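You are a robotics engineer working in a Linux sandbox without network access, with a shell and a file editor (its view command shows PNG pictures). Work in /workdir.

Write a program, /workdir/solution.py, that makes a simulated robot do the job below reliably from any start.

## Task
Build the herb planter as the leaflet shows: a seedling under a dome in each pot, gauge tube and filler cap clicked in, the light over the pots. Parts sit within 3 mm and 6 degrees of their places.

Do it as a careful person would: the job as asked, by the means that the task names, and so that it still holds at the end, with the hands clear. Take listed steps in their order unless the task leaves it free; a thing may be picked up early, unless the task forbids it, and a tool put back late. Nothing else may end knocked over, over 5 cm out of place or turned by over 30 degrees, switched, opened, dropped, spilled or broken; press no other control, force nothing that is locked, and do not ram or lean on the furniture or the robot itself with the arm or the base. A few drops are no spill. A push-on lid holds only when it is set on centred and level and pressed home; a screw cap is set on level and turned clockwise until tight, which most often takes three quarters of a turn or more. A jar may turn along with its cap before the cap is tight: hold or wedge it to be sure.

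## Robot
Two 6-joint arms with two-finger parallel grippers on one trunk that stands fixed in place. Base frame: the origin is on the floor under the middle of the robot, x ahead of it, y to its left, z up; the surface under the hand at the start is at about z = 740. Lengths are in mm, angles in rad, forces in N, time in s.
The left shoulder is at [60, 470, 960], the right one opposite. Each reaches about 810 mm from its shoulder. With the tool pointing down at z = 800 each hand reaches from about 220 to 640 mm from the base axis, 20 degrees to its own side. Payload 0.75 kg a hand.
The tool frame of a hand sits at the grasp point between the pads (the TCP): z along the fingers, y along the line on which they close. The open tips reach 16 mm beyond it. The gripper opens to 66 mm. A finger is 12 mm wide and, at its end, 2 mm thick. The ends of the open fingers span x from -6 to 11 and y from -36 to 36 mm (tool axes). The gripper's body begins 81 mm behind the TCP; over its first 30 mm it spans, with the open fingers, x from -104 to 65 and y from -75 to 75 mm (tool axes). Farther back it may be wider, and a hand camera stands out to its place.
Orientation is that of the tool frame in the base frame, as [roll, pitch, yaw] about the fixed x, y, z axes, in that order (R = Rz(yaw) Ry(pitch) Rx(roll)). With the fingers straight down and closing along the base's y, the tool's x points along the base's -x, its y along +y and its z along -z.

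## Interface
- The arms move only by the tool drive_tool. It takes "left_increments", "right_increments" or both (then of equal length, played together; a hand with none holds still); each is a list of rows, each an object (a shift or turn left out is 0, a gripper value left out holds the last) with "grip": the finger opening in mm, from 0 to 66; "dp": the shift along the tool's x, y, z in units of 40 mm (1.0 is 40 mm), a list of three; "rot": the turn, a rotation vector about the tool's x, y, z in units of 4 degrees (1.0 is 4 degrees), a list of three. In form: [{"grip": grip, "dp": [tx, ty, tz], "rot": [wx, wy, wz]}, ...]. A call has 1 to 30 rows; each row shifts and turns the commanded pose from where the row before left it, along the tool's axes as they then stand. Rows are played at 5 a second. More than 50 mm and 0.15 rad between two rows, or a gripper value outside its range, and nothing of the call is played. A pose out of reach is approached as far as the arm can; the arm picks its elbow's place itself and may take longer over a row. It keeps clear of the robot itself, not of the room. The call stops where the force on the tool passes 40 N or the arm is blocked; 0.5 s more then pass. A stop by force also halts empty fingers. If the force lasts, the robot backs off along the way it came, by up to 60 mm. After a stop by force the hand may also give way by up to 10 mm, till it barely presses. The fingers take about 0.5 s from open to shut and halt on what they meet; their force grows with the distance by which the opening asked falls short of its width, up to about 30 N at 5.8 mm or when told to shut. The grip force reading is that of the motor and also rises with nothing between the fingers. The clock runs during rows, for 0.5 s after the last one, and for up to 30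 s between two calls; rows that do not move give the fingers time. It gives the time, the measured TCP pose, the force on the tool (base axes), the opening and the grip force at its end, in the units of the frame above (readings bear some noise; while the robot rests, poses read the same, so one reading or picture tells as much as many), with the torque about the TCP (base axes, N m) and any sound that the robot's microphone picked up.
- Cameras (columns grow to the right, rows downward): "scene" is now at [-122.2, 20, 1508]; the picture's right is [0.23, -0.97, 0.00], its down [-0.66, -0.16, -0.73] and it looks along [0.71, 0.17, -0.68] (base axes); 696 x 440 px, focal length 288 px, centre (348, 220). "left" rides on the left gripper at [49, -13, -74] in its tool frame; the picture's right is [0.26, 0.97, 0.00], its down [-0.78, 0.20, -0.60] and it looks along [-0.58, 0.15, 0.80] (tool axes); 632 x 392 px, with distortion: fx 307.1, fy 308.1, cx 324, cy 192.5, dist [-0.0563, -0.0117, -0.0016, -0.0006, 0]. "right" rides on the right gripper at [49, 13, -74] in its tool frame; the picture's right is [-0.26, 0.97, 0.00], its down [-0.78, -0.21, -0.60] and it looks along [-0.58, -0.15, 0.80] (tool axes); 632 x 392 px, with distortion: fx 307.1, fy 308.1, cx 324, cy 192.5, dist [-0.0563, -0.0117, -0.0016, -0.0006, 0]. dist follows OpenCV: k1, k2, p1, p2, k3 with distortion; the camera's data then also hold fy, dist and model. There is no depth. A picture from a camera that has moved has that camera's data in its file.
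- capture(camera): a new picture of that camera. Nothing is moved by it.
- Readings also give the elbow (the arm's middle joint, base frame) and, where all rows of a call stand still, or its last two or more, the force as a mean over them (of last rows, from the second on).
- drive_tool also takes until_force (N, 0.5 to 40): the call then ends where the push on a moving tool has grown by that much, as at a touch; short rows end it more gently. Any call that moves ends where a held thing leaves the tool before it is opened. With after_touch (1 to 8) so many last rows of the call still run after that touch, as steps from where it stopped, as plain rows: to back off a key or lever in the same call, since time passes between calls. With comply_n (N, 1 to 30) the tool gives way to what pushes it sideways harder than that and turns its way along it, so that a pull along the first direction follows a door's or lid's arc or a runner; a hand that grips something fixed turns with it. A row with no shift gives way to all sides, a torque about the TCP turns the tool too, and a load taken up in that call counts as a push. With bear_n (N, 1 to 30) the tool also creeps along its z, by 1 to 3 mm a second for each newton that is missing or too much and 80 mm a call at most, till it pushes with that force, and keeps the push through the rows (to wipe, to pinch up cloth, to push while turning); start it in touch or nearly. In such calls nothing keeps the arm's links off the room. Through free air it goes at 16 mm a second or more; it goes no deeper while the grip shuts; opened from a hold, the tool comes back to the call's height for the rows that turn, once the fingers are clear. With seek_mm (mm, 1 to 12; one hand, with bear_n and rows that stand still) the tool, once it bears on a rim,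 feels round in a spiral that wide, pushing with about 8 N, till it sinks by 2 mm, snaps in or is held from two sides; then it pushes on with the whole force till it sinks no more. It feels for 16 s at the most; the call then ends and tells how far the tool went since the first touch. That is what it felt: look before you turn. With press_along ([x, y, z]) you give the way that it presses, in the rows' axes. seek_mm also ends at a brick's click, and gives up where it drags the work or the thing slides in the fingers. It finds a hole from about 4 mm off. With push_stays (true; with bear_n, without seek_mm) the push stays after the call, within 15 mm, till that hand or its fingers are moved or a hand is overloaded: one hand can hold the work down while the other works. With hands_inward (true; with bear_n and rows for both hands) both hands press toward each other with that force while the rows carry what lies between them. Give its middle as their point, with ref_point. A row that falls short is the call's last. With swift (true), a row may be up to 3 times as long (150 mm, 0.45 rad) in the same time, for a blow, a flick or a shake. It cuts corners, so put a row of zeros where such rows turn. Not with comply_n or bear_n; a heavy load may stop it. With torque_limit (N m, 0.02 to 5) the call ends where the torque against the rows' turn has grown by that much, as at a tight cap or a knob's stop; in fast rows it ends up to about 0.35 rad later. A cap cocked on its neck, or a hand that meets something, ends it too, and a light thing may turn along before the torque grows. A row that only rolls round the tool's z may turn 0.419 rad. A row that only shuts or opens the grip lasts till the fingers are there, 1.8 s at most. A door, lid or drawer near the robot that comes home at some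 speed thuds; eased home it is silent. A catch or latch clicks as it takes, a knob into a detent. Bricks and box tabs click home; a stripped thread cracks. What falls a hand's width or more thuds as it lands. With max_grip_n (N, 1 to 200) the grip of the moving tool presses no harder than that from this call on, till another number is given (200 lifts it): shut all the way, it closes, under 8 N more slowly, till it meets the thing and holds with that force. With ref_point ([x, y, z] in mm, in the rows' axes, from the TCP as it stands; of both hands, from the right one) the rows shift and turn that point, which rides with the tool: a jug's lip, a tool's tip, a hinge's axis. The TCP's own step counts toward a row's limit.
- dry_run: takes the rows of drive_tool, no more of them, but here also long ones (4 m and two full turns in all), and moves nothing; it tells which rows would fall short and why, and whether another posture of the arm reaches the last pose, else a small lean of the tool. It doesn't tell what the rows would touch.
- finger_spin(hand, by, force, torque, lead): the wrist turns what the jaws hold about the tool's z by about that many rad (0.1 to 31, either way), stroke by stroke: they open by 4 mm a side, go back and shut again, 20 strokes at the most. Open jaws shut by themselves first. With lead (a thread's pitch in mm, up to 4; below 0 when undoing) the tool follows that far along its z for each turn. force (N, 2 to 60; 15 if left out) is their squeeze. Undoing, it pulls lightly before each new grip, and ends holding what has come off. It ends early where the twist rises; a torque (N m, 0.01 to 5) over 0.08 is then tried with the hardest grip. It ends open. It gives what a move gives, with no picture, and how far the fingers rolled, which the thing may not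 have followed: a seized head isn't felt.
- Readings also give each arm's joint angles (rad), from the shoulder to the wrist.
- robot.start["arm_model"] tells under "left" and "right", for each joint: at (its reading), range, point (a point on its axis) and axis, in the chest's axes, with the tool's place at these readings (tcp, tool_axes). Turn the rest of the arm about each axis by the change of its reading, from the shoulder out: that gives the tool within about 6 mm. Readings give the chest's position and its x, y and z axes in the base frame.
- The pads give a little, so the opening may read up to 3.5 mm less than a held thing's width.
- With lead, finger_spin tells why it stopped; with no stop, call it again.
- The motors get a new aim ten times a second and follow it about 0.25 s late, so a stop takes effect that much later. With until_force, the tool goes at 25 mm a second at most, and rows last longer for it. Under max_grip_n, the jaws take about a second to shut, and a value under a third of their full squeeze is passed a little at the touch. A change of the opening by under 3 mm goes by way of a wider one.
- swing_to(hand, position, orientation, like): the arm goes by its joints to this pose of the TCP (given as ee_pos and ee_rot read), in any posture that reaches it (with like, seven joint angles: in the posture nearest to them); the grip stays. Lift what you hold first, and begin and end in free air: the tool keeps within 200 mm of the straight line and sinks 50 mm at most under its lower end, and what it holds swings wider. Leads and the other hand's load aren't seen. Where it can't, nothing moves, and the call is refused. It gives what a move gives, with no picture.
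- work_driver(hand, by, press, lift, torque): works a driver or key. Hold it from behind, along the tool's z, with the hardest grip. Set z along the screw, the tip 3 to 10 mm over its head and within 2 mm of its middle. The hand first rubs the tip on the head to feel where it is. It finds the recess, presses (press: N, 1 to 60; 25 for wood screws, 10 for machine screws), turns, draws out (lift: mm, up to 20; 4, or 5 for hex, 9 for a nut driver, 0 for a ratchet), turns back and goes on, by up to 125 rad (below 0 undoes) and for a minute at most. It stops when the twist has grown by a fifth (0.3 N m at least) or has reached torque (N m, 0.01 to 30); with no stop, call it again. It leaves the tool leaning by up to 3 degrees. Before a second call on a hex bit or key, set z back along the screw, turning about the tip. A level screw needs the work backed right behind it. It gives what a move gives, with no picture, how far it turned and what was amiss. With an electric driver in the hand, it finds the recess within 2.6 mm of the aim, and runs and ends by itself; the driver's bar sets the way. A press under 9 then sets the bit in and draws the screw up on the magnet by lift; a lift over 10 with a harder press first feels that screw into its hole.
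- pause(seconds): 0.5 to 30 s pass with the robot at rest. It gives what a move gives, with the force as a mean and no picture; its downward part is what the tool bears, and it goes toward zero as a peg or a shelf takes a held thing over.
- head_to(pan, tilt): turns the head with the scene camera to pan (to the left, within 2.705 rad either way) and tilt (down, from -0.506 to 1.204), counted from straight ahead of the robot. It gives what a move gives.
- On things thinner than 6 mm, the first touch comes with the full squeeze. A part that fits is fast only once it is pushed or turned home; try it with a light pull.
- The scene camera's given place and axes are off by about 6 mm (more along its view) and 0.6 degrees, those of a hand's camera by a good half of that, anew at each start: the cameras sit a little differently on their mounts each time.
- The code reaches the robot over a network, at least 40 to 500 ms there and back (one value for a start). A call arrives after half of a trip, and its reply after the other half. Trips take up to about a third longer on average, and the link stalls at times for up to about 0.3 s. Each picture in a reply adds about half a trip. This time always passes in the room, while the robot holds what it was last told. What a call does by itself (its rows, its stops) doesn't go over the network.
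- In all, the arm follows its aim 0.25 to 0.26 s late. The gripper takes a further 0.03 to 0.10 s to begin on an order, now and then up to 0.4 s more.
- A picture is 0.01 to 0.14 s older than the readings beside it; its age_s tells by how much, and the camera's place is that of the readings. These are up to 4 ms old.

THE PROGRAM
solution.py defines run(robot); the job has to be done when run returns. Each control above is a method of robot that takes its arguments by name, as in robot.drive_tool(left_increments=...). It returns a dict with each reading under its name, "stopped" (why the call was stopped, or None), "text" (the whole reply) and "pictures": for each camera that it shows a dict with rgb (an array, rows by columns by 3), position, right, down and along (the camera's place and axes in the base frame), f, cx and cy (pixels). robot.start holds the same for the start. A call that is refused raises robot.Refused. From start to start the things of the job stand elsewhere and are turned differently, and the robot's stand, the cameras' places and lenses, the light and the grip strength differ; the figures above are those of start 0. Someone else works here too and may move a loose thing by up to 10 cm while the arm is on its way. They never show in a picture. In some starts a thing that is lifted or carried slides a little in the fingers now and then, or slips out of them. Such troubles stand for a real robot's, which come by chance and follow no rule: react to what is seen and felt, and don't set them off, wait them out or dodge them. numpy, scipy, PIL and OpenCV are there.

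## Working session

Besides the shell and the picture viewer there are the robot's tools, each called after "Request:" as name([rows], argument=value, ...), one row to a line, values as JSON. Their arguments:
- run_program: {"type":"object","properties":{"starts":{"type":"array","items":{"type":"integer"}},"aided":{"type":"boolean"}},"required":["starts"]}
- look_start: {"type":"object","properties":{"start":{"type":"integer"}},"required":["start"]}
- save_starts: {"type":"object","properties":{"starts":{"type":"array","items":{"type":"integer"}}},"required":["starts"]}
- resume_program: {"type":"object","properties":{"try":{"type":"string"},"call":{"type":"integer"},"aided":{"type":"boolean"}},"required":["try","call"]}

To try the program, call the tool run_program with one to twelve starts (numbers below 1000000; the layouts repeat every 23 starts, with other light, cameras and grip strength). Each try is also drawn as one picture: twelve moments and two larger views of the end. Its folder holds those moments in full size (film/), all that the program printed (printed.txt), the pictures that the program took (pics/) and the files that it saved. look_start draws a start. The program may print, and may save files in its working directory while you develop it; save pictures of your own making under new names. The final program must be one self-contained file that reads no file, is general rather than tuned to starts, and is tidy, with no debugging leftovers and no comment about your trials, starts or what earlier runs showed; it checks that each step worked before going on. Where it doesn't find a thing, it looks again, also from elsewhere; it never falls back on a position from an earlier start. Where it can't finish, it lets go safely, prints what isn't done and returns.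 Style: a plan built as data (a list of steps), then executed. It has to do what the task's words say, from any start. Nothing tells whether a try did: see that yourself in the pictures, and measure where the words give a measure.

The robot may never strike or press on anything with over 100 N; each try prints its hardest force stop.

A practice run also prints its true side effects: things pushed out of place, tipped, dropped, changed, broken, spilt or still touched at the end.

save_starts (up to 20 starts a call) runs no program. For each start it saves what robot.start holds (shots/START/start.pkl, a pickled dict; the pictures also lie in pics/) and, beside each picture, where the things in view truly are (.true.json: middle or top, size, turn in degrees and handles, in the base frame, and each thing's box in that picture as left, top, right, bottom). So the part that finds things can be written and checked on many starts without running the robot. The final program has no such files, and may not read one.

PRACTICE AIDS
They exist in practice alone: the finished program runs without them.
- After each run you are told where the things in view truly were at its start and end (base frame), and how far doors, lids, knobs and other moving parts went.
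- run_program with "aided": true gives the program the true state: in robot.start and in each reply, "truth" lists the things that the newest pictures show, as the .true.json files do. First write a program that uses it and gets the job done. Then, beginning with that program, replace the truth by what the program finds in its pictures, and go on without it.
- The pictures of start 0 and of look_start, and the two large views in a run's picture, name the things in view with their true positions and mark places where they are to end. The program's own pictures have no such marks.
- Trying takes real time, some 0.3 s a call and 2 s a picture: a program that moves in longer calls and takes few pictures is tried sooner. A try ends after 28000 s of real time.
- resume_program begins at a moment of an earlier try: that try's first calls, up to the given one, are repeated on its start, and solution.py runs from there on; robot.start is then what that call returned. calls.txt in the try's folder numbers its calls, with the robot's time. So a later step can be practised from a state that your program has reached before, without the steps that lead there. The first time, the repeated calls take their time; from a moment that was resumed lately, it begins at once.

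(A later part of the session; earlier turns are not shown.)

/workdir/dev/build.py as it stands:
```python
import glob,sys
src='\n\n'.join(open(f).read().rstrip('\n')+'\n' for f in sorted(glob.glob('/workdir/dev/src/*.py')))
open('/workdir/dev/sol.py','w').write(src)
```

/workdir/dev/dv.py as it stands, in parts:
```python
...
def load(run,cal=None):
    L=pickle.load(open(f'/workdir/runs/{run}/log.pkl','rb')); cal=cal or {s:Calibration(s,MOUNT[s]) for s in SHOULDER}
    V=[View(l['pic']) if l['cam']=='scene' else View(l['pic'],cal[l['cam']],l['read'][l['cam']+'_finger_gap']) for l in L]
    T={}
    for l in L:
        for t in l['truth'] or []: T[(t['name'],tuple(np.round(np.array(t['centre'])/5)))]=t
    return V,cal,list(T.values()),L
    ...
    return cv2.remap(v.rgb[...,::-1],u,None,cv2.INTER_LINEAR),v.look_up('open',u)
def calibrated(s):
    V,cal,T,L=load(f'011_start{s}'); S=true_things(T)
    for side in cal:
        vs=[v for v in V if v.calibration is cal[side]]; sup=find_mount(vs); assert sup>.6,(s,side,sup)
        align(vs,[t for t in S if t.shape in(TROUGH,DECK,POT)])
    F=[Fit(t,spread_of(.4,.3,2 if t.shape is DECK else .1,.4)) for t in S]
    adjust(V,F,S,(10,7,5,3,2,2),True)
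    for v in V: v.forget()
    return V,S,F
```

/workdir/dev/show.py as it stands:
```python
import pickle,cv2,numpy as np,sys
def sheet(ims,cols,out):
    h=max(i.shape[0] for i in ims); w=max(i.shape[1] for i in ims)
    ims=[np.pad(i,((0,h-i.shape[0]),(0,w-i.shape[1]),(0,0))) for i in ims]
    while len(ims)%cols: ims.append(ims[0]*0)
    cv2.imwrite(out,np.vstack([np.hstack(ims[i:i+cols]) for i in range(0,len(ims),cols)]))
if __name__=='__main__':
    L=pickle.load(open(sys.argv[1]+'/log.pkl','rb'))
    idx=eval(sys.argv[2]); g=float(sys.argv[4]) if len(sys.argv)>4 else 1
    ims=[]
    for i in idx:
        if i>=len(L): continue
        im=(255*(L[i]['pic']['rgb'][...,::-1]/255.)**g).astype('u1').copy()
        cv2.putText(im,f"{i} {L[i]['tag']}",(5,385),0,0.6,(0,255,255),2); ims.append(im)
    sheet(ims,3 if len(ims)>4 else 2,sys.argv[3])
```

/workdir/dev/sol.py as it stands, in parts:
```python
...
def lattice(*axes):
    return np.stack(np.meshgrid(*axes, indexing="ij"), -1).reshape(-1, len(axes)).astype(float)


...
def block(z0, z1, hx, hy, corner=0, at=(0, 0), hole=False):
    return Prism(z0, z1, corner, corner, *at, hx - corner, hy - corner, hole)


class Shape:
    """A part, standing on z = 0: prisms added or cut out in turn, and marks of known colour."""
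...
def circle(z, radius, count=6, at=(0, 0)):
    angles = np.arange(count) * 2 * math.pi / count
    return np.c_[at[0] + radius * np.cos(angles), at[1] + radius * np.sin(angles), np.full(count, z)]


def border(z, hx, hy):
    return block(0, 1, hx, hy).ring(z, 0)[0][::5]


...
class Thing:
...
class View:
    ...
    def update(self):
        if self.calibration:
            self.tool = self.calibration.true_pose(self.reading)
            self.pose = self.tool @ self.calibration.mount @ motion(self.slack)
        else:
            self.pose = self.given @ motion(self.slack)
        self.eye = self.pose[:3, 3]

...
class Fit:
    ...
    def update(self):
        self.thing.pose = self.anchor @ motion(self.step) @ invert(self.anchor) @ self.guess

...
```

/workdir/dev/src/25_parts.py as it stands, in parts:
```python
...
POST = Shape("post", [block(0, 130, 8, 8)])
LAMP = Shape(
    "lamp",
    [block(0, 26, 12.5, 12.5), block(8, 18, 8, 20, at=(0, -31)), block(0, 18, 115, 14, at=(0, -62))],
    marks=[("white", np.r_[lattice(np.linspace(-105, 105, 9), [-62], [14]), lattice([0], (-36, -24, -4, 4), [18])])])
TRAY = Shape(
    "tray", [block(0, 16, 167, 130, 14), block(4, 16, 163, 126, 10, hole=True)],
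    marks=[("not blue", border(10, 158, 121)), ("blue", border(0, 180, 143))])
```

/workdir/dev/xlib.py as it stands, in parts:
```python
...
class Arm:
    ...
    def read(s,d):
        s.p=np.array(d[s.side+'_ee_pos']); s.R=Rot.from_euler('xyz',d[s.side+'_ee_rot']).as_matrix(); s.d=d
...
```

View /tmp/a.png

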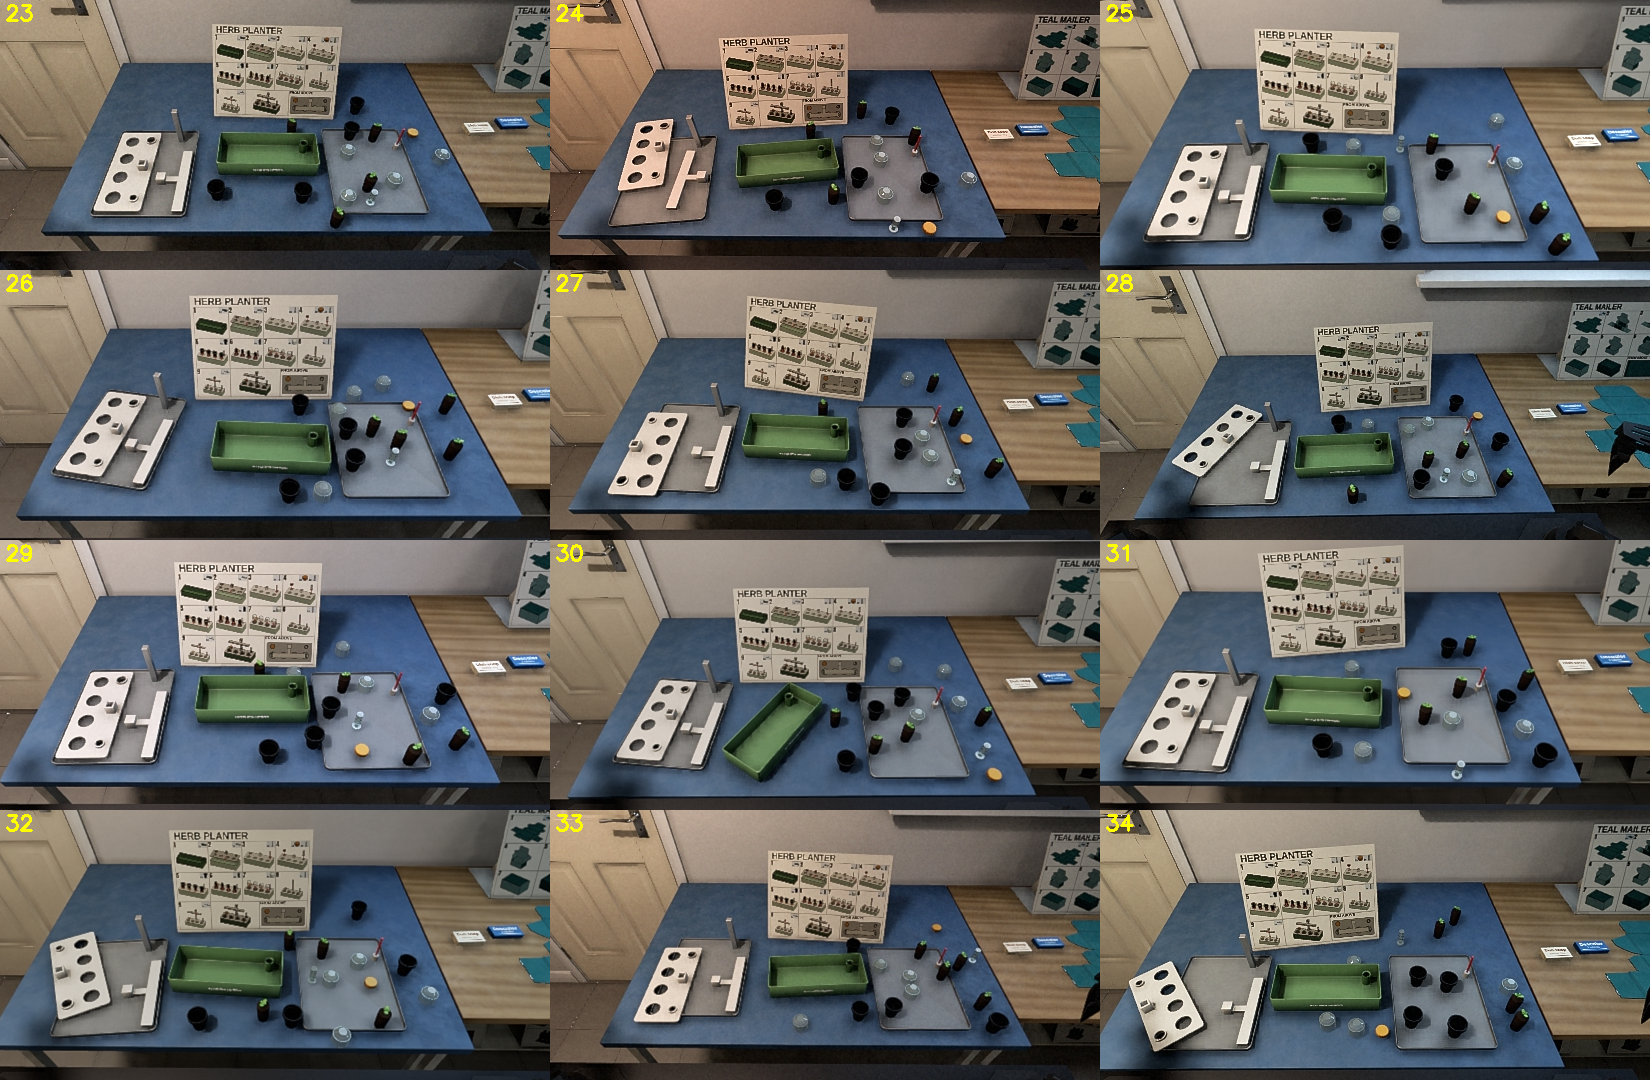

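Request:
run_program(starts=[35,36,37,38,39,40,41,42,43,44,45], aided=true)

```text
start 35: the program ran to its end; ended at 77 s after 44 calls; force stops 0; side effects: none; picture: runs/012_start35/film.png
truly, at the start (base frame, mm): planter trough middle [457.0, 51.0, 770.0], turned -77.0 degrees; planter deck middle [486.0, 453.0, 763.0], turned 177.0 degrees; seedling pot middle [297.0, -30.0, 766.0], turned 38.0 degrees; basil seedling middle [473.0, -212.0, 780.0], turned -141.0 degrees; seedling dome middle [335.0, -394.0, 765.0], turned 34.0 degrees; seedling pot middle [395.0, -196.0, 770.0], turned -90.0 degrees; basil seedling middle [294.0, -192.0, 780.0], turned -80.0 degrees; seedling dome middle [395.0, -271.0, 765.0], turned -90.0 degrees; seedling pot middle [293.0, -115.0, 766.0], turned 67.0 degrees; basil seedling middle [736.0, -287.0, 776.0], turned -43.0 degrees; seedling dome middle [421.0, -473.0, 761.0], turned -81.0 degrees; seedling pot middle [316.0, -288.0, 770.0], turned 159.0 degrees; basil seedling middle [705.0, -378.0, 776.0], turned -87.0 degrees; seedling dome middle [549.0, -528.0, 761.0], turned 160.0 degrees; level float middle [515.0, -390.0, 788.0], turned -90.0 degrees; light post middle [603.0, 313.0, 809.0], turned -93.0 degrees
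truly, at the end (base frame, mm): planter trough middle [457.0, 51.0, 770.0], turned -77.0 degrees; planter deck middle [486.0, 453.0, 763.0], turned 177.0 degrees; seedling pot middle [297.0, -30.0, 766.0], turned 38.0 degrees; basil seedling middle [473.0, -212.0, 780.0], turned -141.0 degrees; seedling dome middle [335.0, -394.0, 765.0], turned 34.0 degrees; seedling pot middle [395.0, -196.0, 770.0], turned -90.0 degrees; basil seedling middle [294.0, -192.0, 780.0], turned -80.0 degrees; seedling dome middle [395.0, -271.0, 765.0], turned -90.0 degrees; seedling pot middle [293.0, -115.0, 766.0], turned 67.0 degrees; basil seedling middle [736.0, -287.0, 776.0], turned -43.0 degrees; seedling dome middle [421.0, -473.0, 761.0], turned -81.0 degrees; seedling pot middle [316.0, -288.0, 770.0], turned 159.0 degrees; basil seedling middle [705.0, -378.0, 776.0], turned -87.0 degrees; seedling dome middle [549.0, -528.0, 761.0], turned 160.0 degrees; level float middle [515.0, -390.0, 788.0], turned -90.0 degrees; light post middle [603.0, 313.0, 809.0], turned -93.0 degrees

start 36: the program ran to its end; ended at 79 s after 44 calls; force stops 0; side effects: none; picture: runs/012_start36/film.png
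truly, at the start (base frame, mm): planter trough middle [501.0, 79.0, 770.0], turned -90.0 degrees; planter deck middle [598.0, 471.0, 765.0], turned 179.0 degrees; seedling pot middle [407.0, -158.0, 770.0], turned -98.0 degrees; basil seedling middle [343.0, -243.0, 780.0], turned -157.0 degrees; seedling dome middle [380.0, -411.0, 761.0], turned -103.0 degrees; seedling pot middle [560.0, -218.0, 770.0], turned -83.0 degrees; basil seedling middle [516.0, -296.0, 780.0], turned 77.0 degrees; seedling dome middle [633.0, -414.0, 761.0], turned -64.0 degrees; seedling pot middle [378.0, 55.0, 766.0], turned -155.0 degrees; basil seedling middle [325.0, -54.0, 776.0], turned 177.0 degrees; seedling dome middle [711.0, -195.0, 761.0], turned -128.0 degrees; seedling pot middle [507.0, -143.0, 770.0], turned -152.0 degrees; basil seedling middle [726.0, -348.0, 776.0], turned 28.0 degrees; seedling dome middle [608.0, 11.0, 761.0], turned -98.0 degrees; level float middle [565.0, -340.0, 788.0], turned -90.0 degrees; light post middle [609.0, 314.0, 809.0], turned -94.0 degrees
truly, at the end (base frame, mm): planter trough middle [501.0, 79.0, 770.0], turned -90.0 degrees; planter deck middle [598.0, 471.0, 765.0], turned 179.0 degrees; seedling pot middle [407.0, -158.0, 770.0], turned -98.0 degrees; basil seedling middle [343.0, -243.0, 780.0], turned -157.0 degrees; seedling dome middle [380.0, -411.0, 761.0], turned -103.0 degrees; seedling pot middle [560.0, -218.0, 770.0], turned -83.0 degrees; basil seedling middle [516.0, -296.0, 780.0], turned 77.0 degrees; seedling dome middle [633.0, -414.0, 761.0], turned -64.0 degrees; seedling pot middle [378.0, 55.0, 766.0], turned -155.0 degrees; basil seedling middle [325.0, -54.0, 776.0], turned 177.0 degrees; seedling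 dome middle [711.0, -195.0, 761.0], turned -128.0 degrees; seedling pot middle [507.0, -143.0, 770.0], turned -152.0 degrees; basil seedling middle [726.0, -348.0, 776.0], turned 28.0 degrees; seedling dome middle [608.0, 11.0, 761.0], turned -98.0 degrees; level float middle [565.0, -340.0, 788.0], turned -90.0 degrees; light post middle [609.0, 314.0, 809.0], turned -94.0 degrees

start 37: the program ran to its end; ended at 84 s after 44 calls; force stops 0; side effects: none; picture: runs/012_start37/film.png
truly, at the start (base frame, mm): planter trough middle [429.0, 99.0, 770.0], turned -3.0 degrees; planter deck middle [455.0, 574.0, 763.0], turned -169.0 degrees; seedling pot middle [382.0, -167.0, 770.0], turned -175.0 degrees; basil seedling middle [450.0, -426.0, 776.0], turned 12.0 degrees; seedling dome middle [345.0, -234.0, 765.0], turned -91.0 degrees; seedling pot middle [456.0, -106.0, 770.0], turned 15.0 degrees; basil seedling middle [270.0, -14.0, 776.0], turned -160.0 degrees; seedling dome middle [606.0, -358.0, 761.0], turned -9.0 degrees; seedling pot middle [706.0, -317.0, 766.0], turned -114.0 degrees; basil seedling middle [556.0, -163.0, 780.0], turned 88.0 degrees; seedling dome middle [381.0, -85.0, 765.0], turned -116.0 degrees; seedling pot middle [555.0, -96.0, 770.0], turned -90.0 degrees; basil seedling middle [471.0, -18.0, 776.0], turned 159.0 degrees; seedling dome middle [678.0, -187.0, 761.0], turned -18.0 degrees; level float middle [515.0, -290.0, 788.0], turned -90.0 degrees; light post middle [603.0, 467.0, 809.0], turned -79.0 degrees
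truly, at the end (base frame, mm): planter trough middle [429.0, 99.0, 770.0], turned -3.0 degrees; planter deck middle [455.0, 574.0, 763.0], turned -169.0 degrees; seedling pot middle [382.0, -167.0, 770.0], turned -175.0 degrees; basil seedling middle [450.0, -426.0, 776.0], turned 12.0 degrees; seedling dome middle [345.0, -234.0, 765.0], turned -91.0 degrees; seedling pot middle [456.0, -106.0, 770.0], turned 15.0 degrees; basil seedling middle [270.0, -14.0, 776.0], turned -160.0 degrees; seedling dome middle [606.0, -358.0, 761.0], turned -9.0 degrees; seedling pot middle [706.0, -317.0, 766.0], turned -114.0 degrees; basil seedling middle [556.0, -163.0, 780.0], turned 88.0 degrees; seedling dome middle [381.0, -85.0, 765.0], turned -116.0 degrees; seedling pot middle [555.0, -96.0, 770.0], turned -90.0 degrees; basil seedling middle [471.0, -18.0, 776.0], turned 159.0 degrees; seedling dome middle [678.0, -187.0, 761.0], turned -18.0 degrees; level float middle [515.0, -290.0, 788.0], turned -90.0 degrees; light post middle [603.0, 467.0, 809.0], turned -79.0 degrees

start 38: the program ran to its end; ended at 70 s after 44 calls; force stops 0; side effects: none; picture: runs/012_start38/film.png
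truly, at the start (base frame, mm): planter trough middle [510.0, 140.0, 770.0], turned 7.0 degrees; planter deck middle [539.0, 532.0, 765.0], turned -20.0 degrees; seedling pot middle [340.0, -101.0, 770.0], turned 169.0 degrees; basil seedling middle [713.0, -302.0, 776.0], turned 117.0 degrees; seedling dome middle [412.0, -167.0, 765.0], turned -101.0 degrees; seedling pot middle [747.0, -191.0, 766.0], turned -122.0 degrees; basil seedling middle [315.0, 21.0, 776.0], turned 77.0 degrees; seedling dome middle [309.0, 85.0, 761.0], turned 129.0 degrees; seedling pot middle [465.0, -381.0, 766.0], turned -170.0 degrees; basil seedling middle [399.0, 1.0, 776.0], turned 135.0 degrees; seedling dome middle [591.0, -2.0, 761.0], turned 132.0 degrees; seedling pot middle [482.0, 4.0, 766.0], turned -35.0 degrees; basil seedling middle [429.0, -300.0, 780.0], turned 124.0 degrees; seedling dome middle [592.0, -205.0, 765.0], turned -2.0 degrees; level float middle [565.0, -290.0, 788.0], turned -90.0 degrees; light post middle [608.0, 341.0, 809.0], turned -91.0 degrees
truly, at the end (base frame, mm): planter trough middle [510.0, 140.0, 770.0], turned 7.0 degrees; planter deck middle [539.0, 532.0, 765.0], turned -20.0 degrees; seedling pot middle [340.0, -101.0, 770.0], turned 169.0 degrees; basil seedling middle [713.0, -302.0, 776.0], turned 117.0 degrees; seedling dome middle [412.0, -167.0, 765.0], turned -101.0 degrees; seedling pot middle [747.0, -191.0, 766.0], turned -122.0 degrees; basil seedling middle [315.0, 21.0, 776.0], turned 77.0 degrees; seedling dome middle [309.0, 85.0, 761.0], turned 129.0 degrees; seedling pot middle [465.0, -381.0, 766.0], turned -170.0 degrees; basil seedling middle [399.0, 1.0, 776.0], turned 135.0 degrees; seedling dome middle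 [591.0, -2.0, 761.0], turned 132.0 degrees; seedling pot middle [482.0, 4.0, 766.0], turned -35.0 degrees; basil seedling middle [429.0, -300.0, 780.0], turned 124.0 degrees; seedling dome middle [592.0, -205.0, 765.0], turned -2.0 degrees; level float middle [565.0, -290.0, 788.0], turned -90.0 degrees; light post middle [608.0, 341.0, 809.0], turned -91.0 degrees

start 39: the program ran to its end; ended at 81 s after 44 calls; force stops 0; side effects: none; picture: runs/012_start39/film.png
truly, at the start (base frame, mm): planter trough middle [381.0, 143.0, 770.0], turned 106.0 degrees; planter deck middle [485.0, 593.0, 765.0], turned 21.0 degrees; seedling pot middle [363.0, -372.0, 766.0], turned 92.0 degrees; basil seedling middle [247.0, -176.0, 776.0], turned 85.0 degrees; seedling dome middle [470.0, -405.0, 761.0], turned 84.0 degrees; seedling pot middle [467.0, -215.0, 770.0], turned -88.0 degrees; basil seedling middle [696.0, -128.0, 776.0], turned 106.0 degrees; seedling dome middle [340.0, -170.0, 765.0], turned 62.0 degrees; seedling pot middle [549.0, 149.0, 766.0], turned -67.0 degrees; basil seedling middle [292.0, -286.0, 780.0], turned 33.0 degrees; seedling dome middle [566.0, 73.0, 761.0], turned -90.0 degrees; seedling pot middle [564.0, -101.0, 770.0], turned -70.0 degrees; basil seedling middle [587.0, -414.0, 776.0], turned 83.0 degrees; seedling dome middle [687.0, -244.0, 761.0], turned -126.0 degrees; level float middle [515.0, -290.0, 788.0], turned -90.0 degrees; light post middle [565.0, 379.0, 809.0], turned -91.0 degrees
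truly, at the end (base frame, mm): planter trough middle [381.0, 143.0, 770.0], turned 106.0 degrees; planter deck middle [485.0, 593.0, 765.0], turned 21.0 degrees; seedling pot middle [363.0, -372.0, 766.0], turned 92.0 degrees; basil seedling middle [247.0, -176.0, 776.0], turned 85.0 degrees; seedling dome middle [470.0, -405.0, 761.0], turned 84.0 degrees; seedling pot middle [467.0, -215.0, 770.0], turned -88.0 degrees; basil seedling middle [696.0, -128.0, 776.0], turned 106.0 degrees; seedling dome middle [340.0, -170.0, 765.0], turned 62.0 degrees; seedling pot middle [549.0, 149.0, 766.0], turned -67.0 degrees; basil seedling middle [292.0, -286.0, 780.0], turned 33.0 degrees; seedling dome middle [566.0, 73.0, 761.0], turned -90.0 degrees; seedling pot middle [564.0, -101.0, 770.0], turned -70.0 degrees; basil seedling middle [587.0, -414.0, 776.0], turned 83.0 degrees; seedling dome middle [687.0, -244.0, 761.0], turned -126.0 degrees; level float middle [515.0, -290.0, 788.0], turned -90.0 degrees; light post middle [565.0, 379.0, 809.0], turned -91.0 degrees

start 40: the program ran to its end; ended at 71 s after 44 calls; force stops 0; side effects: none; picture: runs/012_start40/film.png
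truly, at the start (base frame, mm): planter trough middle [465.0, 43.0, 770.0], turned -94.0 degrees; planter deck middle [414.0, 432.0, 763.0], turned 180.0 degrees; seedling pot middle [304.0, -72.0, 766.0], turned -119.0 degrees; basil seedling middle [288.0, -361.0, 780.0], turned 56.0 degrees; seedling dome middle [394.0, -527.0, 761.0], turned 103.0 degrees; seedling pot middle [285.0, 66.0, 766.0], turned 50.0 degrees; basil seedling middle [478.0, -204.0, 780.0], turned -83.0 degrees; seedling dome middle [452.0, -378.0, 765.0], turned 122.0 degrees; seedling pot middle [586.0, 27.0, 766.0], turned -91.0 degrees; basil seedling middle [396.0, -208.0, 780.0], turned -5.0 degrees; seedling dome middle [551.0, -322.0, 765.0], turned -173.0 degrees; seedling pot middle [694.0, -295.0, 766.0], turned 110.0 degrees; basil seedling middle [316.0, -225.0, 780.0], turned 173.0 degrees; seedling dome middle [571.0, -191.0, 765.0], turned 143.0 degrees; level float middle [515.0, -390.0, 788.0], turned -90.0 degrees; light post middle [538.0, 298.0, 809.0], turned -90.0 degrees
truly, at the end (base frame, mm): planter trough middle [465.0, 43.0, 770.0], turned -94.0 degrees; planter deck middle [414.0, 432.0, 763.0], turned 180.0 degrees; seedling pot middle [304.0, -72.0, 766.0], turned -119.0 degrees; basil seedling middle [288.0, -361.0, 780.0], turned 56.0 degrees; seedling dome middle [394.0, -527.0, 761.0], turned 103.0 degrees; seedling pot middle [285.0, 66.0, 766.0], turned 50.0 degrees; basil seedling middle [478.0, -204.0, 780.0], turned -83.0 degrees; seedling dome middle [452.0, -378.0, 765.0], turned 122.0 degrees; seedling pot middle [586.0, 27.0, 766.0], turned -91.0 degrees; basil seedling middle [396.0, -208.0, 780.0], turned -5.0 degrees; seedling dome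 middle [551.0, -322.0, 765.0], turned -173.0 degrees; seedling pot middle [694.0, -295.0, 766.0], turned 110.0 degrees; basil seedling middle [316.0, -225.0, 780.0], turned 173.0 degrees; seedling dome middle [571.0, -191.0, 765.0], turned 143.0 degrees; level float middle [515.0, -390.0, 788.0], turned -90.0 degrees; light post middle [538.0, 298.0, 809.0], turned -90.0 degrees

start 41: the program ran to its end; ended at 69 s after 44 calls; force stops 0; side effects: none; picture: runs/012_start41/film.png
truly, at the start (base frame, mm): planter trough middle [565.0, 18.0, 770.0], turned -84.0 degrees; planter deck middle [511.0, 454.0, 765.0], turned 19.0 degrees; seedling pot middle [305.0, -99.0, 766.0], turned -11.0 degrees; basil seedling middle [778.0, -324.0, 776.0], turned 154.0 degrees; seedling dome middle [369.0, -522.0, 761.0], turned 79.0 degrees; seedling pot middle [372.0, -187.0, 770.0], turned 82.0 degrees; basil seedling middle [552.0, -329.0, 780.0], turned -85.0 degrees; seedling dome middle [639.0, -500.0, 761.0], turned 62.0 degrees; seedling pot middle [441.0, -520.0, 766.0], turned -178.0 degrees; basil seedling middle [374.0, -104.0, 776.0], turned -71.0 degrees; seedling dome middle [744.0, -251.0, 761.0], turned 43.0 degrees; seedling pot middle [380.0, 28.0, 766.0], turned 97.0 degrees; basil seedling middle [459.0, -364.0, 780.0], turned 86.0 degrees; seedling dome middle [378.0, -282.0, 765.0], turned -35.0 degrees; level float middle [565.0, -390.0, 788.0], turned -90.0 degrees; light post middle [591.0, 279.0, 809.0], turned -88.0 degrees
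truly, at the end (base frame, mm): planter trough middle [565.0, 18.0, 770.0], turned -84.0 degrees; planter deck middle [511.0, 454.0, 765.0], turned 19.0 degrees; seedling pot middle [305.0, -99.0, 766.0], turned -11.0 degrees; basil seedling middle [778.0, -324.0, 776.0], turned 154.0 degrees; seedling dome middle [369.0, -522.0, 761.0], turned 79.0 degrees; seedling pot middle [372.0, -187.0, 770.0], turned 82.0 degrees; basil seedling middle [552.0, -329.0, 780.0], turned -85.0 degrees; seedling dome middle [639.0, -500.0, 761.0], turned 62.0 degrees; seedling pot middle [441.0, -520.0, 766.0], turned -178.0 degrees; basil seedling middle [374.0, -104.0, 776.0], turned -71.0 degrees; seedling dome middle [744.0, -251.0, 761.0], turned 43.0 degrees; seedling pot middle [380.0, 28.0, 766.0], turned 97.0 degrees; basil seedling middle [459.0, -364.0, 780.0], turned 86.0 degrees; seedling dome middle [378.0, -282.0, 765.0], turned -35.0 degrees; level float middle [565.0, -390.0, 788.0], turned -90.0 degrees; light post middle [591.0, 279.0, 809.0], turned -88.0 degrees

start 42: the program ran to its end; ended at 73 s after 44 calls; force stops 0; side effects: none; picture: runs/012_start42/film.png
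truly, at the start (base frame, mm): planter trough middle [473.0, 176.0, 770.0], turned 179.0 degrees; planter deck middle [494.0, 460.0, 763.0], turned 177.0 degrees; seedling pot middle [334.0, -80.0, 766.0], turned 15.0 degrees; basil seedling middle [545.0, -44.0, 776.0], turned -71.0 degrees; seedling dome middle [394.0, -408.0, 761.0], turned 44.0 degrees; seedling pot middle [461.0, -195.0, 770.0], turned 131.0 degrees; basil seedling middle [586.0, -219.0, 780.0], turned -17.0 degrees; seedling dome middle [522.0, 55.0, 761.0], turned -155.0 degrees; seedling pot middle [513.0, -284.0, 770.0], turned -39.0 degrees; basil seedling middle [585.0, 60.0, 776.0], turned -173.0 degrees; seedling dome middle [467.0, -354.0, 765.0], turned -170.0 degrees; seedling pot middle [742.0, -271.0, 766.0], turned 67.0 degrees; basil seedling middle [623.0, -70.0, 776.0], turned 173.0 degrees; seedling dome middle [477.0, -30.0, 761.0], turned -32.0 degrees; level float middle [558.0, -351.0, 788.0], turned -91.0 degrees; light post middle [612.0, 321.0, 809.0], turned -93.0 degrees
truly, at the end (base frame, mm): planter trough middle [473.0, 176.0, 770.0], turned 179.0 degrees; planter deck middle [494.0, 460.0, 763.0], turned 177.0 degrees; seedling pot middle [334.0, -80.0, 766.0], turned 15.0 degrees; basil seedling middle [545.0, -44.0, 776.0], turned -71.0 degrees; seedling dome middle [394.0, -408.0, 761.0], turned 44.0 degrees; seedling pot middle [461.0, -195.0, 770.0], turned 131.0 degrees; basil seedling middle [586.0, -219.0, 780.0], turned -17.0 degrees; seedling dome middle [522.0, 55.0, 761.0], turned -155.0 degrees; seedling pot middle [513.0, -284.0, 770.0], turned -39.0 degrees; basil seedling middle [585.0, 60.0, 776.0], turned -173.0 degrees; seedling dome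 middle [467.0, -354.0, 765.0], turned -170.0 degrees; seedling pot middle [742.0, -271.0, 766.0], turned 67.0 degrees; basil seedling middle [623.0, -70.0, 776.0], turned 173.0 degrees; seedling dome middle [477.0, -30.0, 761.0], turned -32.0 degrees; level float middle [558.0, -351.0, 788.0], turned -91.0 degrees; light post middle [612.0, 321.0, 809.0], turned -93.0 degrees

start 43: the program ran to its end; ended at 68 s after 44 calls; force stops 0; side effects: none; picture: runs/012_start43/film.png
truly, at the start (base frame, mm): planter trough middle [439.0, 109.0, 770.0], turned -34.0 degrees; planter deck middle [400.0, 529.0, 765.0], turned -172.0 degrees; seedling pot middle [286.0, -220.0, 770.0], turned 167.0 degrees; basil seedling middle [491.0, -224.0, 780.0], turned -55.0 degrees; seedling dome middle [418.0, -263.0, 765.0], turned 35.0 degrees; seedling pot middle [389.0, -85.0, 770.0], turned -91.0 degrees; basil seedling middle [656.0, -288.0, 776.0], turned 9.0 degrees; seedling dome middle [313.0, -417.0, 761.0], turned 76.0 degrees; seedling pot middle [310.0, -85.0, 770.0], turned 151.0 degrees; basil seedling middle [513.0, -355.0, 776.0], turned 50.0 degrees; seedling dome middle [433.0, -399.0, 761.0], turned -157.0 degrees; seedling pot middle [519.0, -108.0, 770.0], turned 167.0 degrees; basil seedling middle [611.0, -353.0, 776.0], turned -52.0 degrees; seedling dome middle [372.0, -167.0, 765.0], turned -92.0 degrees; level float middle [504.0, -282.0, 788.0], turned -91.0 degrees; light post middle [562.0, 368.0, 809.0], turned -82.0 degrees
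truly, at the end (base frame, mm): planter trough middle [439.0, 109.0, 770.0], turned -34.0 degrees; planter deck middle [400.0, 529.0, 765.0], turned -172.0 degrees; seedling pot middle [286.0, -220.0, 770.0], turned 167.0 degrees; basil seedling middle [491.0, -224.0, 780.0], turned -55.0 degrees; seedling dome middle [418.0, -263.0, 765.0], turned 35.0 degrees; seedling pot middle [389.0, -85.0, 770.0], turned -91.0 degrees; basil seedling middle [656.0, -288.0, 776.0], turned 9.0 degrees; seedling dome middle [313.0, -417.0, 761.0], turned 76.0 degrees; seedling pot middle [310.0, -85.0, 770.0], turned 151.0 degrees; basil seedling middle [513.0, -355.0, 776.0], turned 50.0 degrees; seedling dome middle [433.0, -399.0, 761.0], turned -157.0 degrees; seedling pot middle [519.0, -108.0, 770.0], turned 167.0 degrees; basil seedling middle [611.0, -353.0, 776.0], turned -52.0 degrees; seedling dome middle [372.0, -167.0, 765.0], turned -92.0 degrees; level float middle [504.0, -282.0, 788.0], turned -91.0 degrees; light post middle [562.0, 368.0, 809.0], turned -82.0 degrees

start 44: the program ran to its end; ended at 72 s after 44 calls; force stops 0; side effects: none; picture: runs/012_start44/film.png
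truly, at the start (base frame, mm): planter trough middle [440.0, 26.0, 770.0], turned -89.0 degrees; planter deck middle [421.0, 392.0, 763.0], turned 178.0 degrees; seedling pot middle [299.0, 32.0, 766.0], turned 52.0 degrees; basil seedling middle [624.0, -447.0, 776.0], turned 137.0 degrees; seedling dome middle [295.0, -215.0, 765.0], turned 59.0 degrees; seedling pot middle [288.0, 133.0, 766.0], turned 96.0 degrees; basil seedling middle [312.0, -323.0, 780.0], turned 92.0 degrees; seedling dome middle [311.0, -388.0, 765.0], turned 14.0 degrees; seedling pot middle [572.0, -5.0, 766.0], turned 85.0 degrees; basil seedling middle [557.0, -529.0, 776.0], turned 173.0 degrees; seedling dome middle [298.0, -44.0, 761.0], turned -89.0 degrees; seedling pot middle [485.0, -263.0, 770.0], turned -159.0 degrees; basil seedling middle [396.0, -451.0, 776.0], turned 96.0 degrees; seedling dome middle [661.0, -306.0, 761.0], turned -141.0 degrees; level float middle [515.0, -390.0, 788.0], turned -90.0 degrees; light post middle [541.0, 255.0, 809.0], turned -92.0 degrees
truly, at the end (base frame, mm): planter trough middle [440.0, 26.0, 770.0], turned -89.0 degrees; planter deck middle [421.0, 392.0, 763.0], turned 178.0 degrees; seedling pot middle [299.0, 32.0, 766.0], turned 52.0 degrees; basil seedling middle [624.0, -447.0, 776.0], turned 137.0 degrees; seedling dome middle [295.0, -215.0, 765.0], turned 59.0 degrees; seedling pot middle [288.0, 133.0, 766.0], turned 96.0 degrees; basil seedling middle [312.0, -323.0, 780.0], turned 92.0 degrees; seedling dome middle [311.0, -388.0, 765.0], turned 14.0 degrees; seedling pot middle [572.0, -5.0, 766.0], turned 85.0 degrees; basil seedling middle [557.0, -529.0, 776.0], turned 173.0 degrees; seedling dome middle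 [298.0, -44.0, 761.0], turned -89.0 degrees; seedling pot middle [485.0, -263.0, 770.0], turned -159.0 degrees; basil seedling middle [396.0, -451.0, 776.0], turned 96.0 degrees; seedling dome middle [661.0, -306.0, 761.0], turned -141.0 degrees; level float middle [515.0, -390.0, 788.0], turned -90.0 degrees; light post middle [541.0, 255.0, 809.0], turned -92.0 degrees

start 45: the program ran to its end; ended at 76 s after 44 calls; force stops 0; side effects: none; picture: runs/012_start45/film.png
truly, at the start (base frame, mm): planter trough middle [492.0, 20.0, 770.0], turned -86.0 degrees; planter deck middle [574.0, 438.0, 765.0], turned -166.0 degrees; seedling pot middle [591.0, -323.0, 770.0], turned -1.0 degrees; basil seedling middle [618.0, -399.0, 780.0], turned 55.0 degrees; seedling dome middle [291.0, -414.0, 761.0], turned -171.0 degrees; seedling pot middle [344.0, -47.0, 766.0], turned -149.0 degrees; basil seedling middle [635.0, -92.0, 776.0], turned -174.0 degrees; seedling dome middle [465.0, -351.0, 765.0], turned 111.0 degrees; seedling pot middle [703.0, -264.0, 766.0], turned -69.0 degrees; basil seedling middle [377.0, -318.0, 780.0], turned 30.0 degrees; seedling dome middle [421.0, -544.0, 761.0], turned 32.0 degrees; seedling pot middle [366.0, -126.0, 766.0], turned 0.0 degrees; basil seedling middle [453.0, -272.0, 780.0], turned -123.0 degrees; seedling dome middle [643.0, -502.0, 761.0], turned 62.0 degrees; level float middle [565.0, -440.0, 788.0], turned -90.0 degrees; light post middle [609.0, 276.0, 809.0], turned -85.0 degrees
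truly, at the end (base frame, mm): planter trough middle [492.0, 20.0, 770.0], turned -86.0 degrees; planter deck middle [574.0, 438.0, 765.0], turned -166.0 degrees; seedling pot middle [591.0, -323.0, 770.0], turned -1.0 degrees; basil seedling middle [618.0, -399.0, 780.0], turned 55.0 degrees; seedling dome middle [291.0, -414.0, 761.0], turned -171.0 degrees; seedling pot middle [344.0, -47.0, 766.0], turned -149.0 degrees; basil seedling middle [635.0, -92.0, 776.0], turned -174.0 degrees; seedling dome middle [465.0, -351.0, 765.0], turned 111.0 degrees; seedling pot middle [703.0, -264.0, 766.0], turned -69.0 degrees; basil seedling middle [377.0, -318.0, 780.0], turned 30.0 degrees; seedling dome middle [421.0, -544.0, 761.0], turned 32.0 degrees; seedling pot middle [366.0, -126.0, 766.0], turned 0.0 degrees; basil seedling middle [453.0, -272.0, 780.0], turned -123.0 degrees; seedling dome middle [643.0, -502.0, 761.0], turned 62.0 degrees; level float middle [565.0, -440.0, 788.0], turned -90.0 degrees; light post middle [609.0, 276.0, 809.0], turned -85.0 degrees
```

```bash
cd /workdir/dev; ls ../runs; cat > t9.py <<'E'
from dv import *
ims=[]
for s in range(35,46):
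    V,cal,T,L=load(f'012_start{s}')
    im=V[0].rgb[...,::-1][60:330,90:640].copy()
    cv2.putText(im,str(s),(5,20),0,.7,(0,255,255),2); ims.append(im)
sheet(ims,3,'/tmp/a.png')
E
python t9.py
```

```text
002_start1
004_start0
005_start0
006_start0
007_start0
008_start0
009_start1
009_start16
009_start19
010_start0
010_start14
011_start23
011_start24
011_start25
011_start26
011_start27
011_start28
011_start29
011_start30
011_start31
011_start32
011_start33
011_start34
012_start35
012_start36
012_start37
012_start38
012_start39
012_start40
012_start41
012_start42
012_start43
012_start44
012_start45
```

View /tmp/a.png

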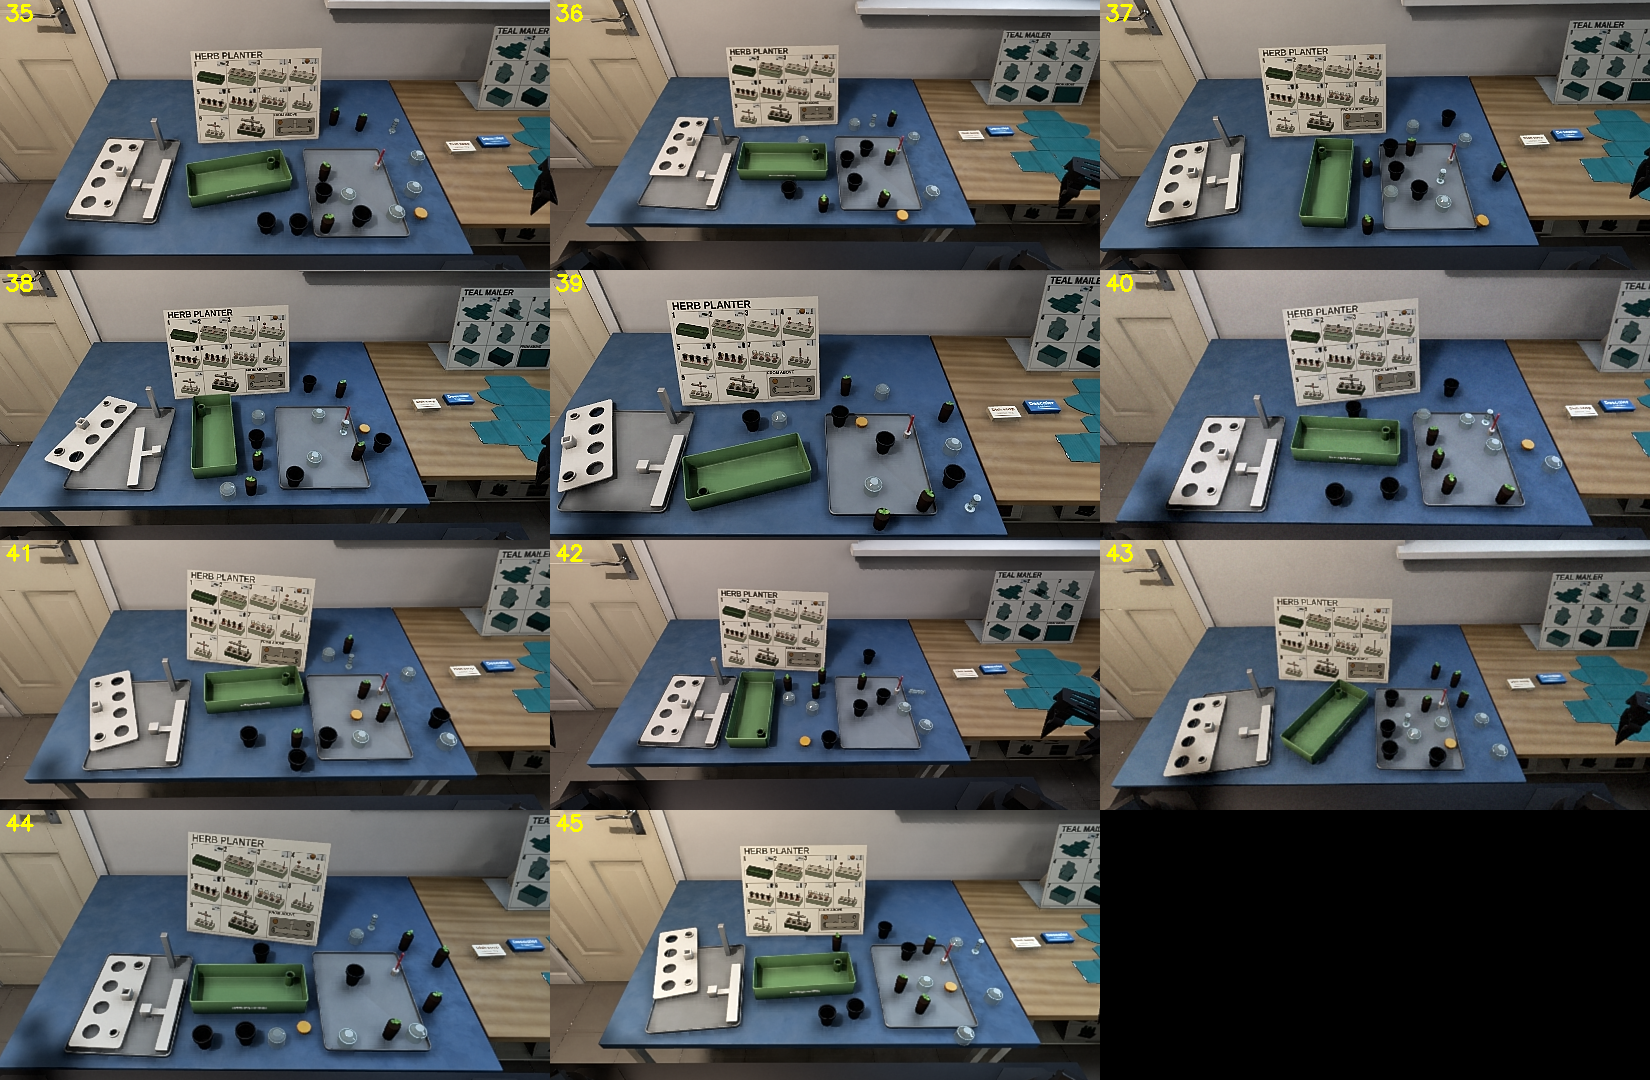

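```bash
cd /workdir/dev; python - <<'E'
import re
s=open('src/25_parts.py').read()
i=s.index('LAMP = Shape(')
s=s[:i]+'''LAMP = Shape(
    "lamp",
    [block(0, 26.5, 12.8, 12.8), block(3, 13.1, 8.9, 17.3, at=(0, -30)), block(0, 13, 109.8, 14.75, at=(0, -62))],
    marks=[("white", np.r_[lattice(np.linspace(-100, 100, 9), [-62], [13]), lattice([0], (-40, -26), [13]), circle(26, 6, 4)]),
           ("not white", lattice((-90, -50, 50, 90), (-86, -34), [0]))])
TRAY = Shape(
    "tray", [block(0, 12, 161.3, 129, 12.5), block(4, 12, 158.8, 126.5, 10, hole=True)],
    marks=[("not blue", border(8, 150, 118)), ("blue", border(0, 174, 142))])
'''
open('src/25_parts.py','w').write(s)
s=open('dv.py').read()
s=s.replace("def calibrated(s):\n    V,cal,T,L=load(f'011_start{s}')","def runof(s): return ('011' if s<35 else '012')+f'_start{s}'\ndef calibrated(s):\n    V,cal,T,L=load(runof(s))")
s+='''
def truecal(s):
    f=f'/tmp/tc{s}.pkl'
    if not os.path.exists(f):
        V,S,F=calibrated(s); cal={v.calibration.side:v.calibration for v in V if v.calibration}
        pickle.dump(({k:(c.values,c.seen_mount) for k,c in cal.items()},[v.slack for v in V],[(t.shape.name,t.pose,ff.support) for t,ff in zip(S,F)]),open(f,'wb'))
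    C,SL,S=pickle.load(open(f,'rb')); V,cal,T,L=load(runof(s))
    for k in cal: cal[k].values[:]=C[k][0]; cal[k].seen_mount=C[k][1]
    for v,sl in zip(V,SL): v.slack[:]=sl; v.update()
    return V,[Thing(getattr(sol,n.upper()),p) for n,p,_ in S],[x[2] for x in S]
'''
open('dv.py','w').write(s)
E
cat > t10.py <<'E'
from dv import *
for s in range(23+int(sys.argv[1]),46,2):
    V,S,sup=truecal(s); print(s,np.array(sup),flush=True)
E
python t10.py 0 > /tmp/o0 & sleep 1; python t10.py 1 > /tmp/o1; wait; sort -n /tmp/o0 /tmp/o1
```

```text
23 [0.77 0.87 0.62 0.91 0.83 0.71 0.87 0.86 0.73 0.89 0.83 0.71 0.92 0.79 0.88 0.9 ]
24 [0.76 0.69 0.76 0.86 0.79 0.75 0.9  0.87 0.78 0.98 0.92 0.68 0.93 0.85 0.93 0.87]
25 [0.81 0.86 0.69 0.92 0.87 0.8  0.97 0.9  0.71 0.95 0.9  0.73 0.96 0.88 0.9  0.88]
26 [0.76 0.85 0.67 0.94 0.78 0.75 0.93 0.79 0.72 0.94 0.85 0.72 0.94 0.84 0.89 0.9 ]
27 [0.71 0.89 0.56 0.59 0.7  0.57 0.69 0.7  0.63 0.77 0.67 0.55 0.86 0.69 0.66 0.9 ]
28 [0.85 0.79 0.74 0.9  0.84 0.68 0.94 0.84 0.69 0.93 0.81 0.7  0.93 0.88 0.92 0.89]
29 [0.78 0.9  0.65 0.88 0.84 0.61 0.9  0.77 0.68 0.92 0.75 0.7  0.93 0.85 0.9  0.91]
30 [0.78 0.87 0.78 0.9  0.81 0.79 0.94 0.91 0.73 0.93 0.92 0.78 0.92 0.89 0.93 0.91]
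31 [0.83 0.87 0.73 0.9  0.8  0.65 0.97 0.9  0.65 0.93 0.86 0.72 0.91 0.84 0.89 0.89]
32 [0.83 0.9  0.73 0.88 0.91 0.77 0.92 0.81 0.74 0.88 0.83 0.73 0.96 0.85 0.91 0.88]
33 [0.79 0.88 0.68 0.83 0.84 0.73 0.91 0.83 0.72 0.86 0.77 0.66 0.92 0.78 0.88 0.88]
34 [0.81 0.7  0.77 0.92 0.88 0.71 0.97 0.89 0.73 0.95 0.91 0.74 0.96 0.9  0.91 0.87]
35 [0.81 0.71 0.63 0.89 0.84 0.73 0.81 0.85 0.65 0.96 0.93 0.78 0.97 0.91 0.93 0.81]
36 [0.82 0.87 0.71 0.88 0.88 0.75 0.91 0.86 0.66 0.93 0.87 0.74 0.97 0.84 0.91 0.88]
37 [0.83 0.85 0.69 0.89 0.82 0.74 0.93 0.89 0.8  0.93 0.84 0.77 0.9  0.9  0.9  0.89]
38 [0.77 0.83 0.62 0.93 0.79 0.65 0.9  0.83 0.66 0.86 0.87 0.7  0.87 0.8  0.83 0.86]
39 [0.84 0.67 0.72 0.91 0.91 0.69 0.96 0.81 0.73 0.94 0.87 0.74 0.91 0.89 0.91 0.88]
40 [0.8  0.88 0.72 0.86 0.84 0.72 0.9  0.77 0.7  0.93 0.8  0.65 0.94 0.81 0.87 0.9 ]
41 [0.81 0.91 0.81 0.96 0.91 0.8  0.92 0.91 0.74 0.96 0.91 0.7  0.92 0.87 0.92 0.96]
42 [0.79 0.89 0.75 0.93 0.87 0.74 0.96 0.87 0.72 0.97 0.83 0.75 0.97 0.9  0.92 0.89]
43 [0.81 0.87 0.62 0.96 0.82 0.7  0.97 0.87 0.69 0.96 0.91 0.8  0.96 0.82 0.94 0.86]
44 [0.67 0.87 0.58 0.84 0.64 0.49 0.46 0.61 0.49 0.72 0.71 0.52 0.8  0.78 0.78 0.7 ]
45 [0.61 0.86 0.54 0.59 0.54 0.48 0.82 0.69 0.52 0.57 0.64 0.46 0.75 0.53 0.7  0.86]
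```

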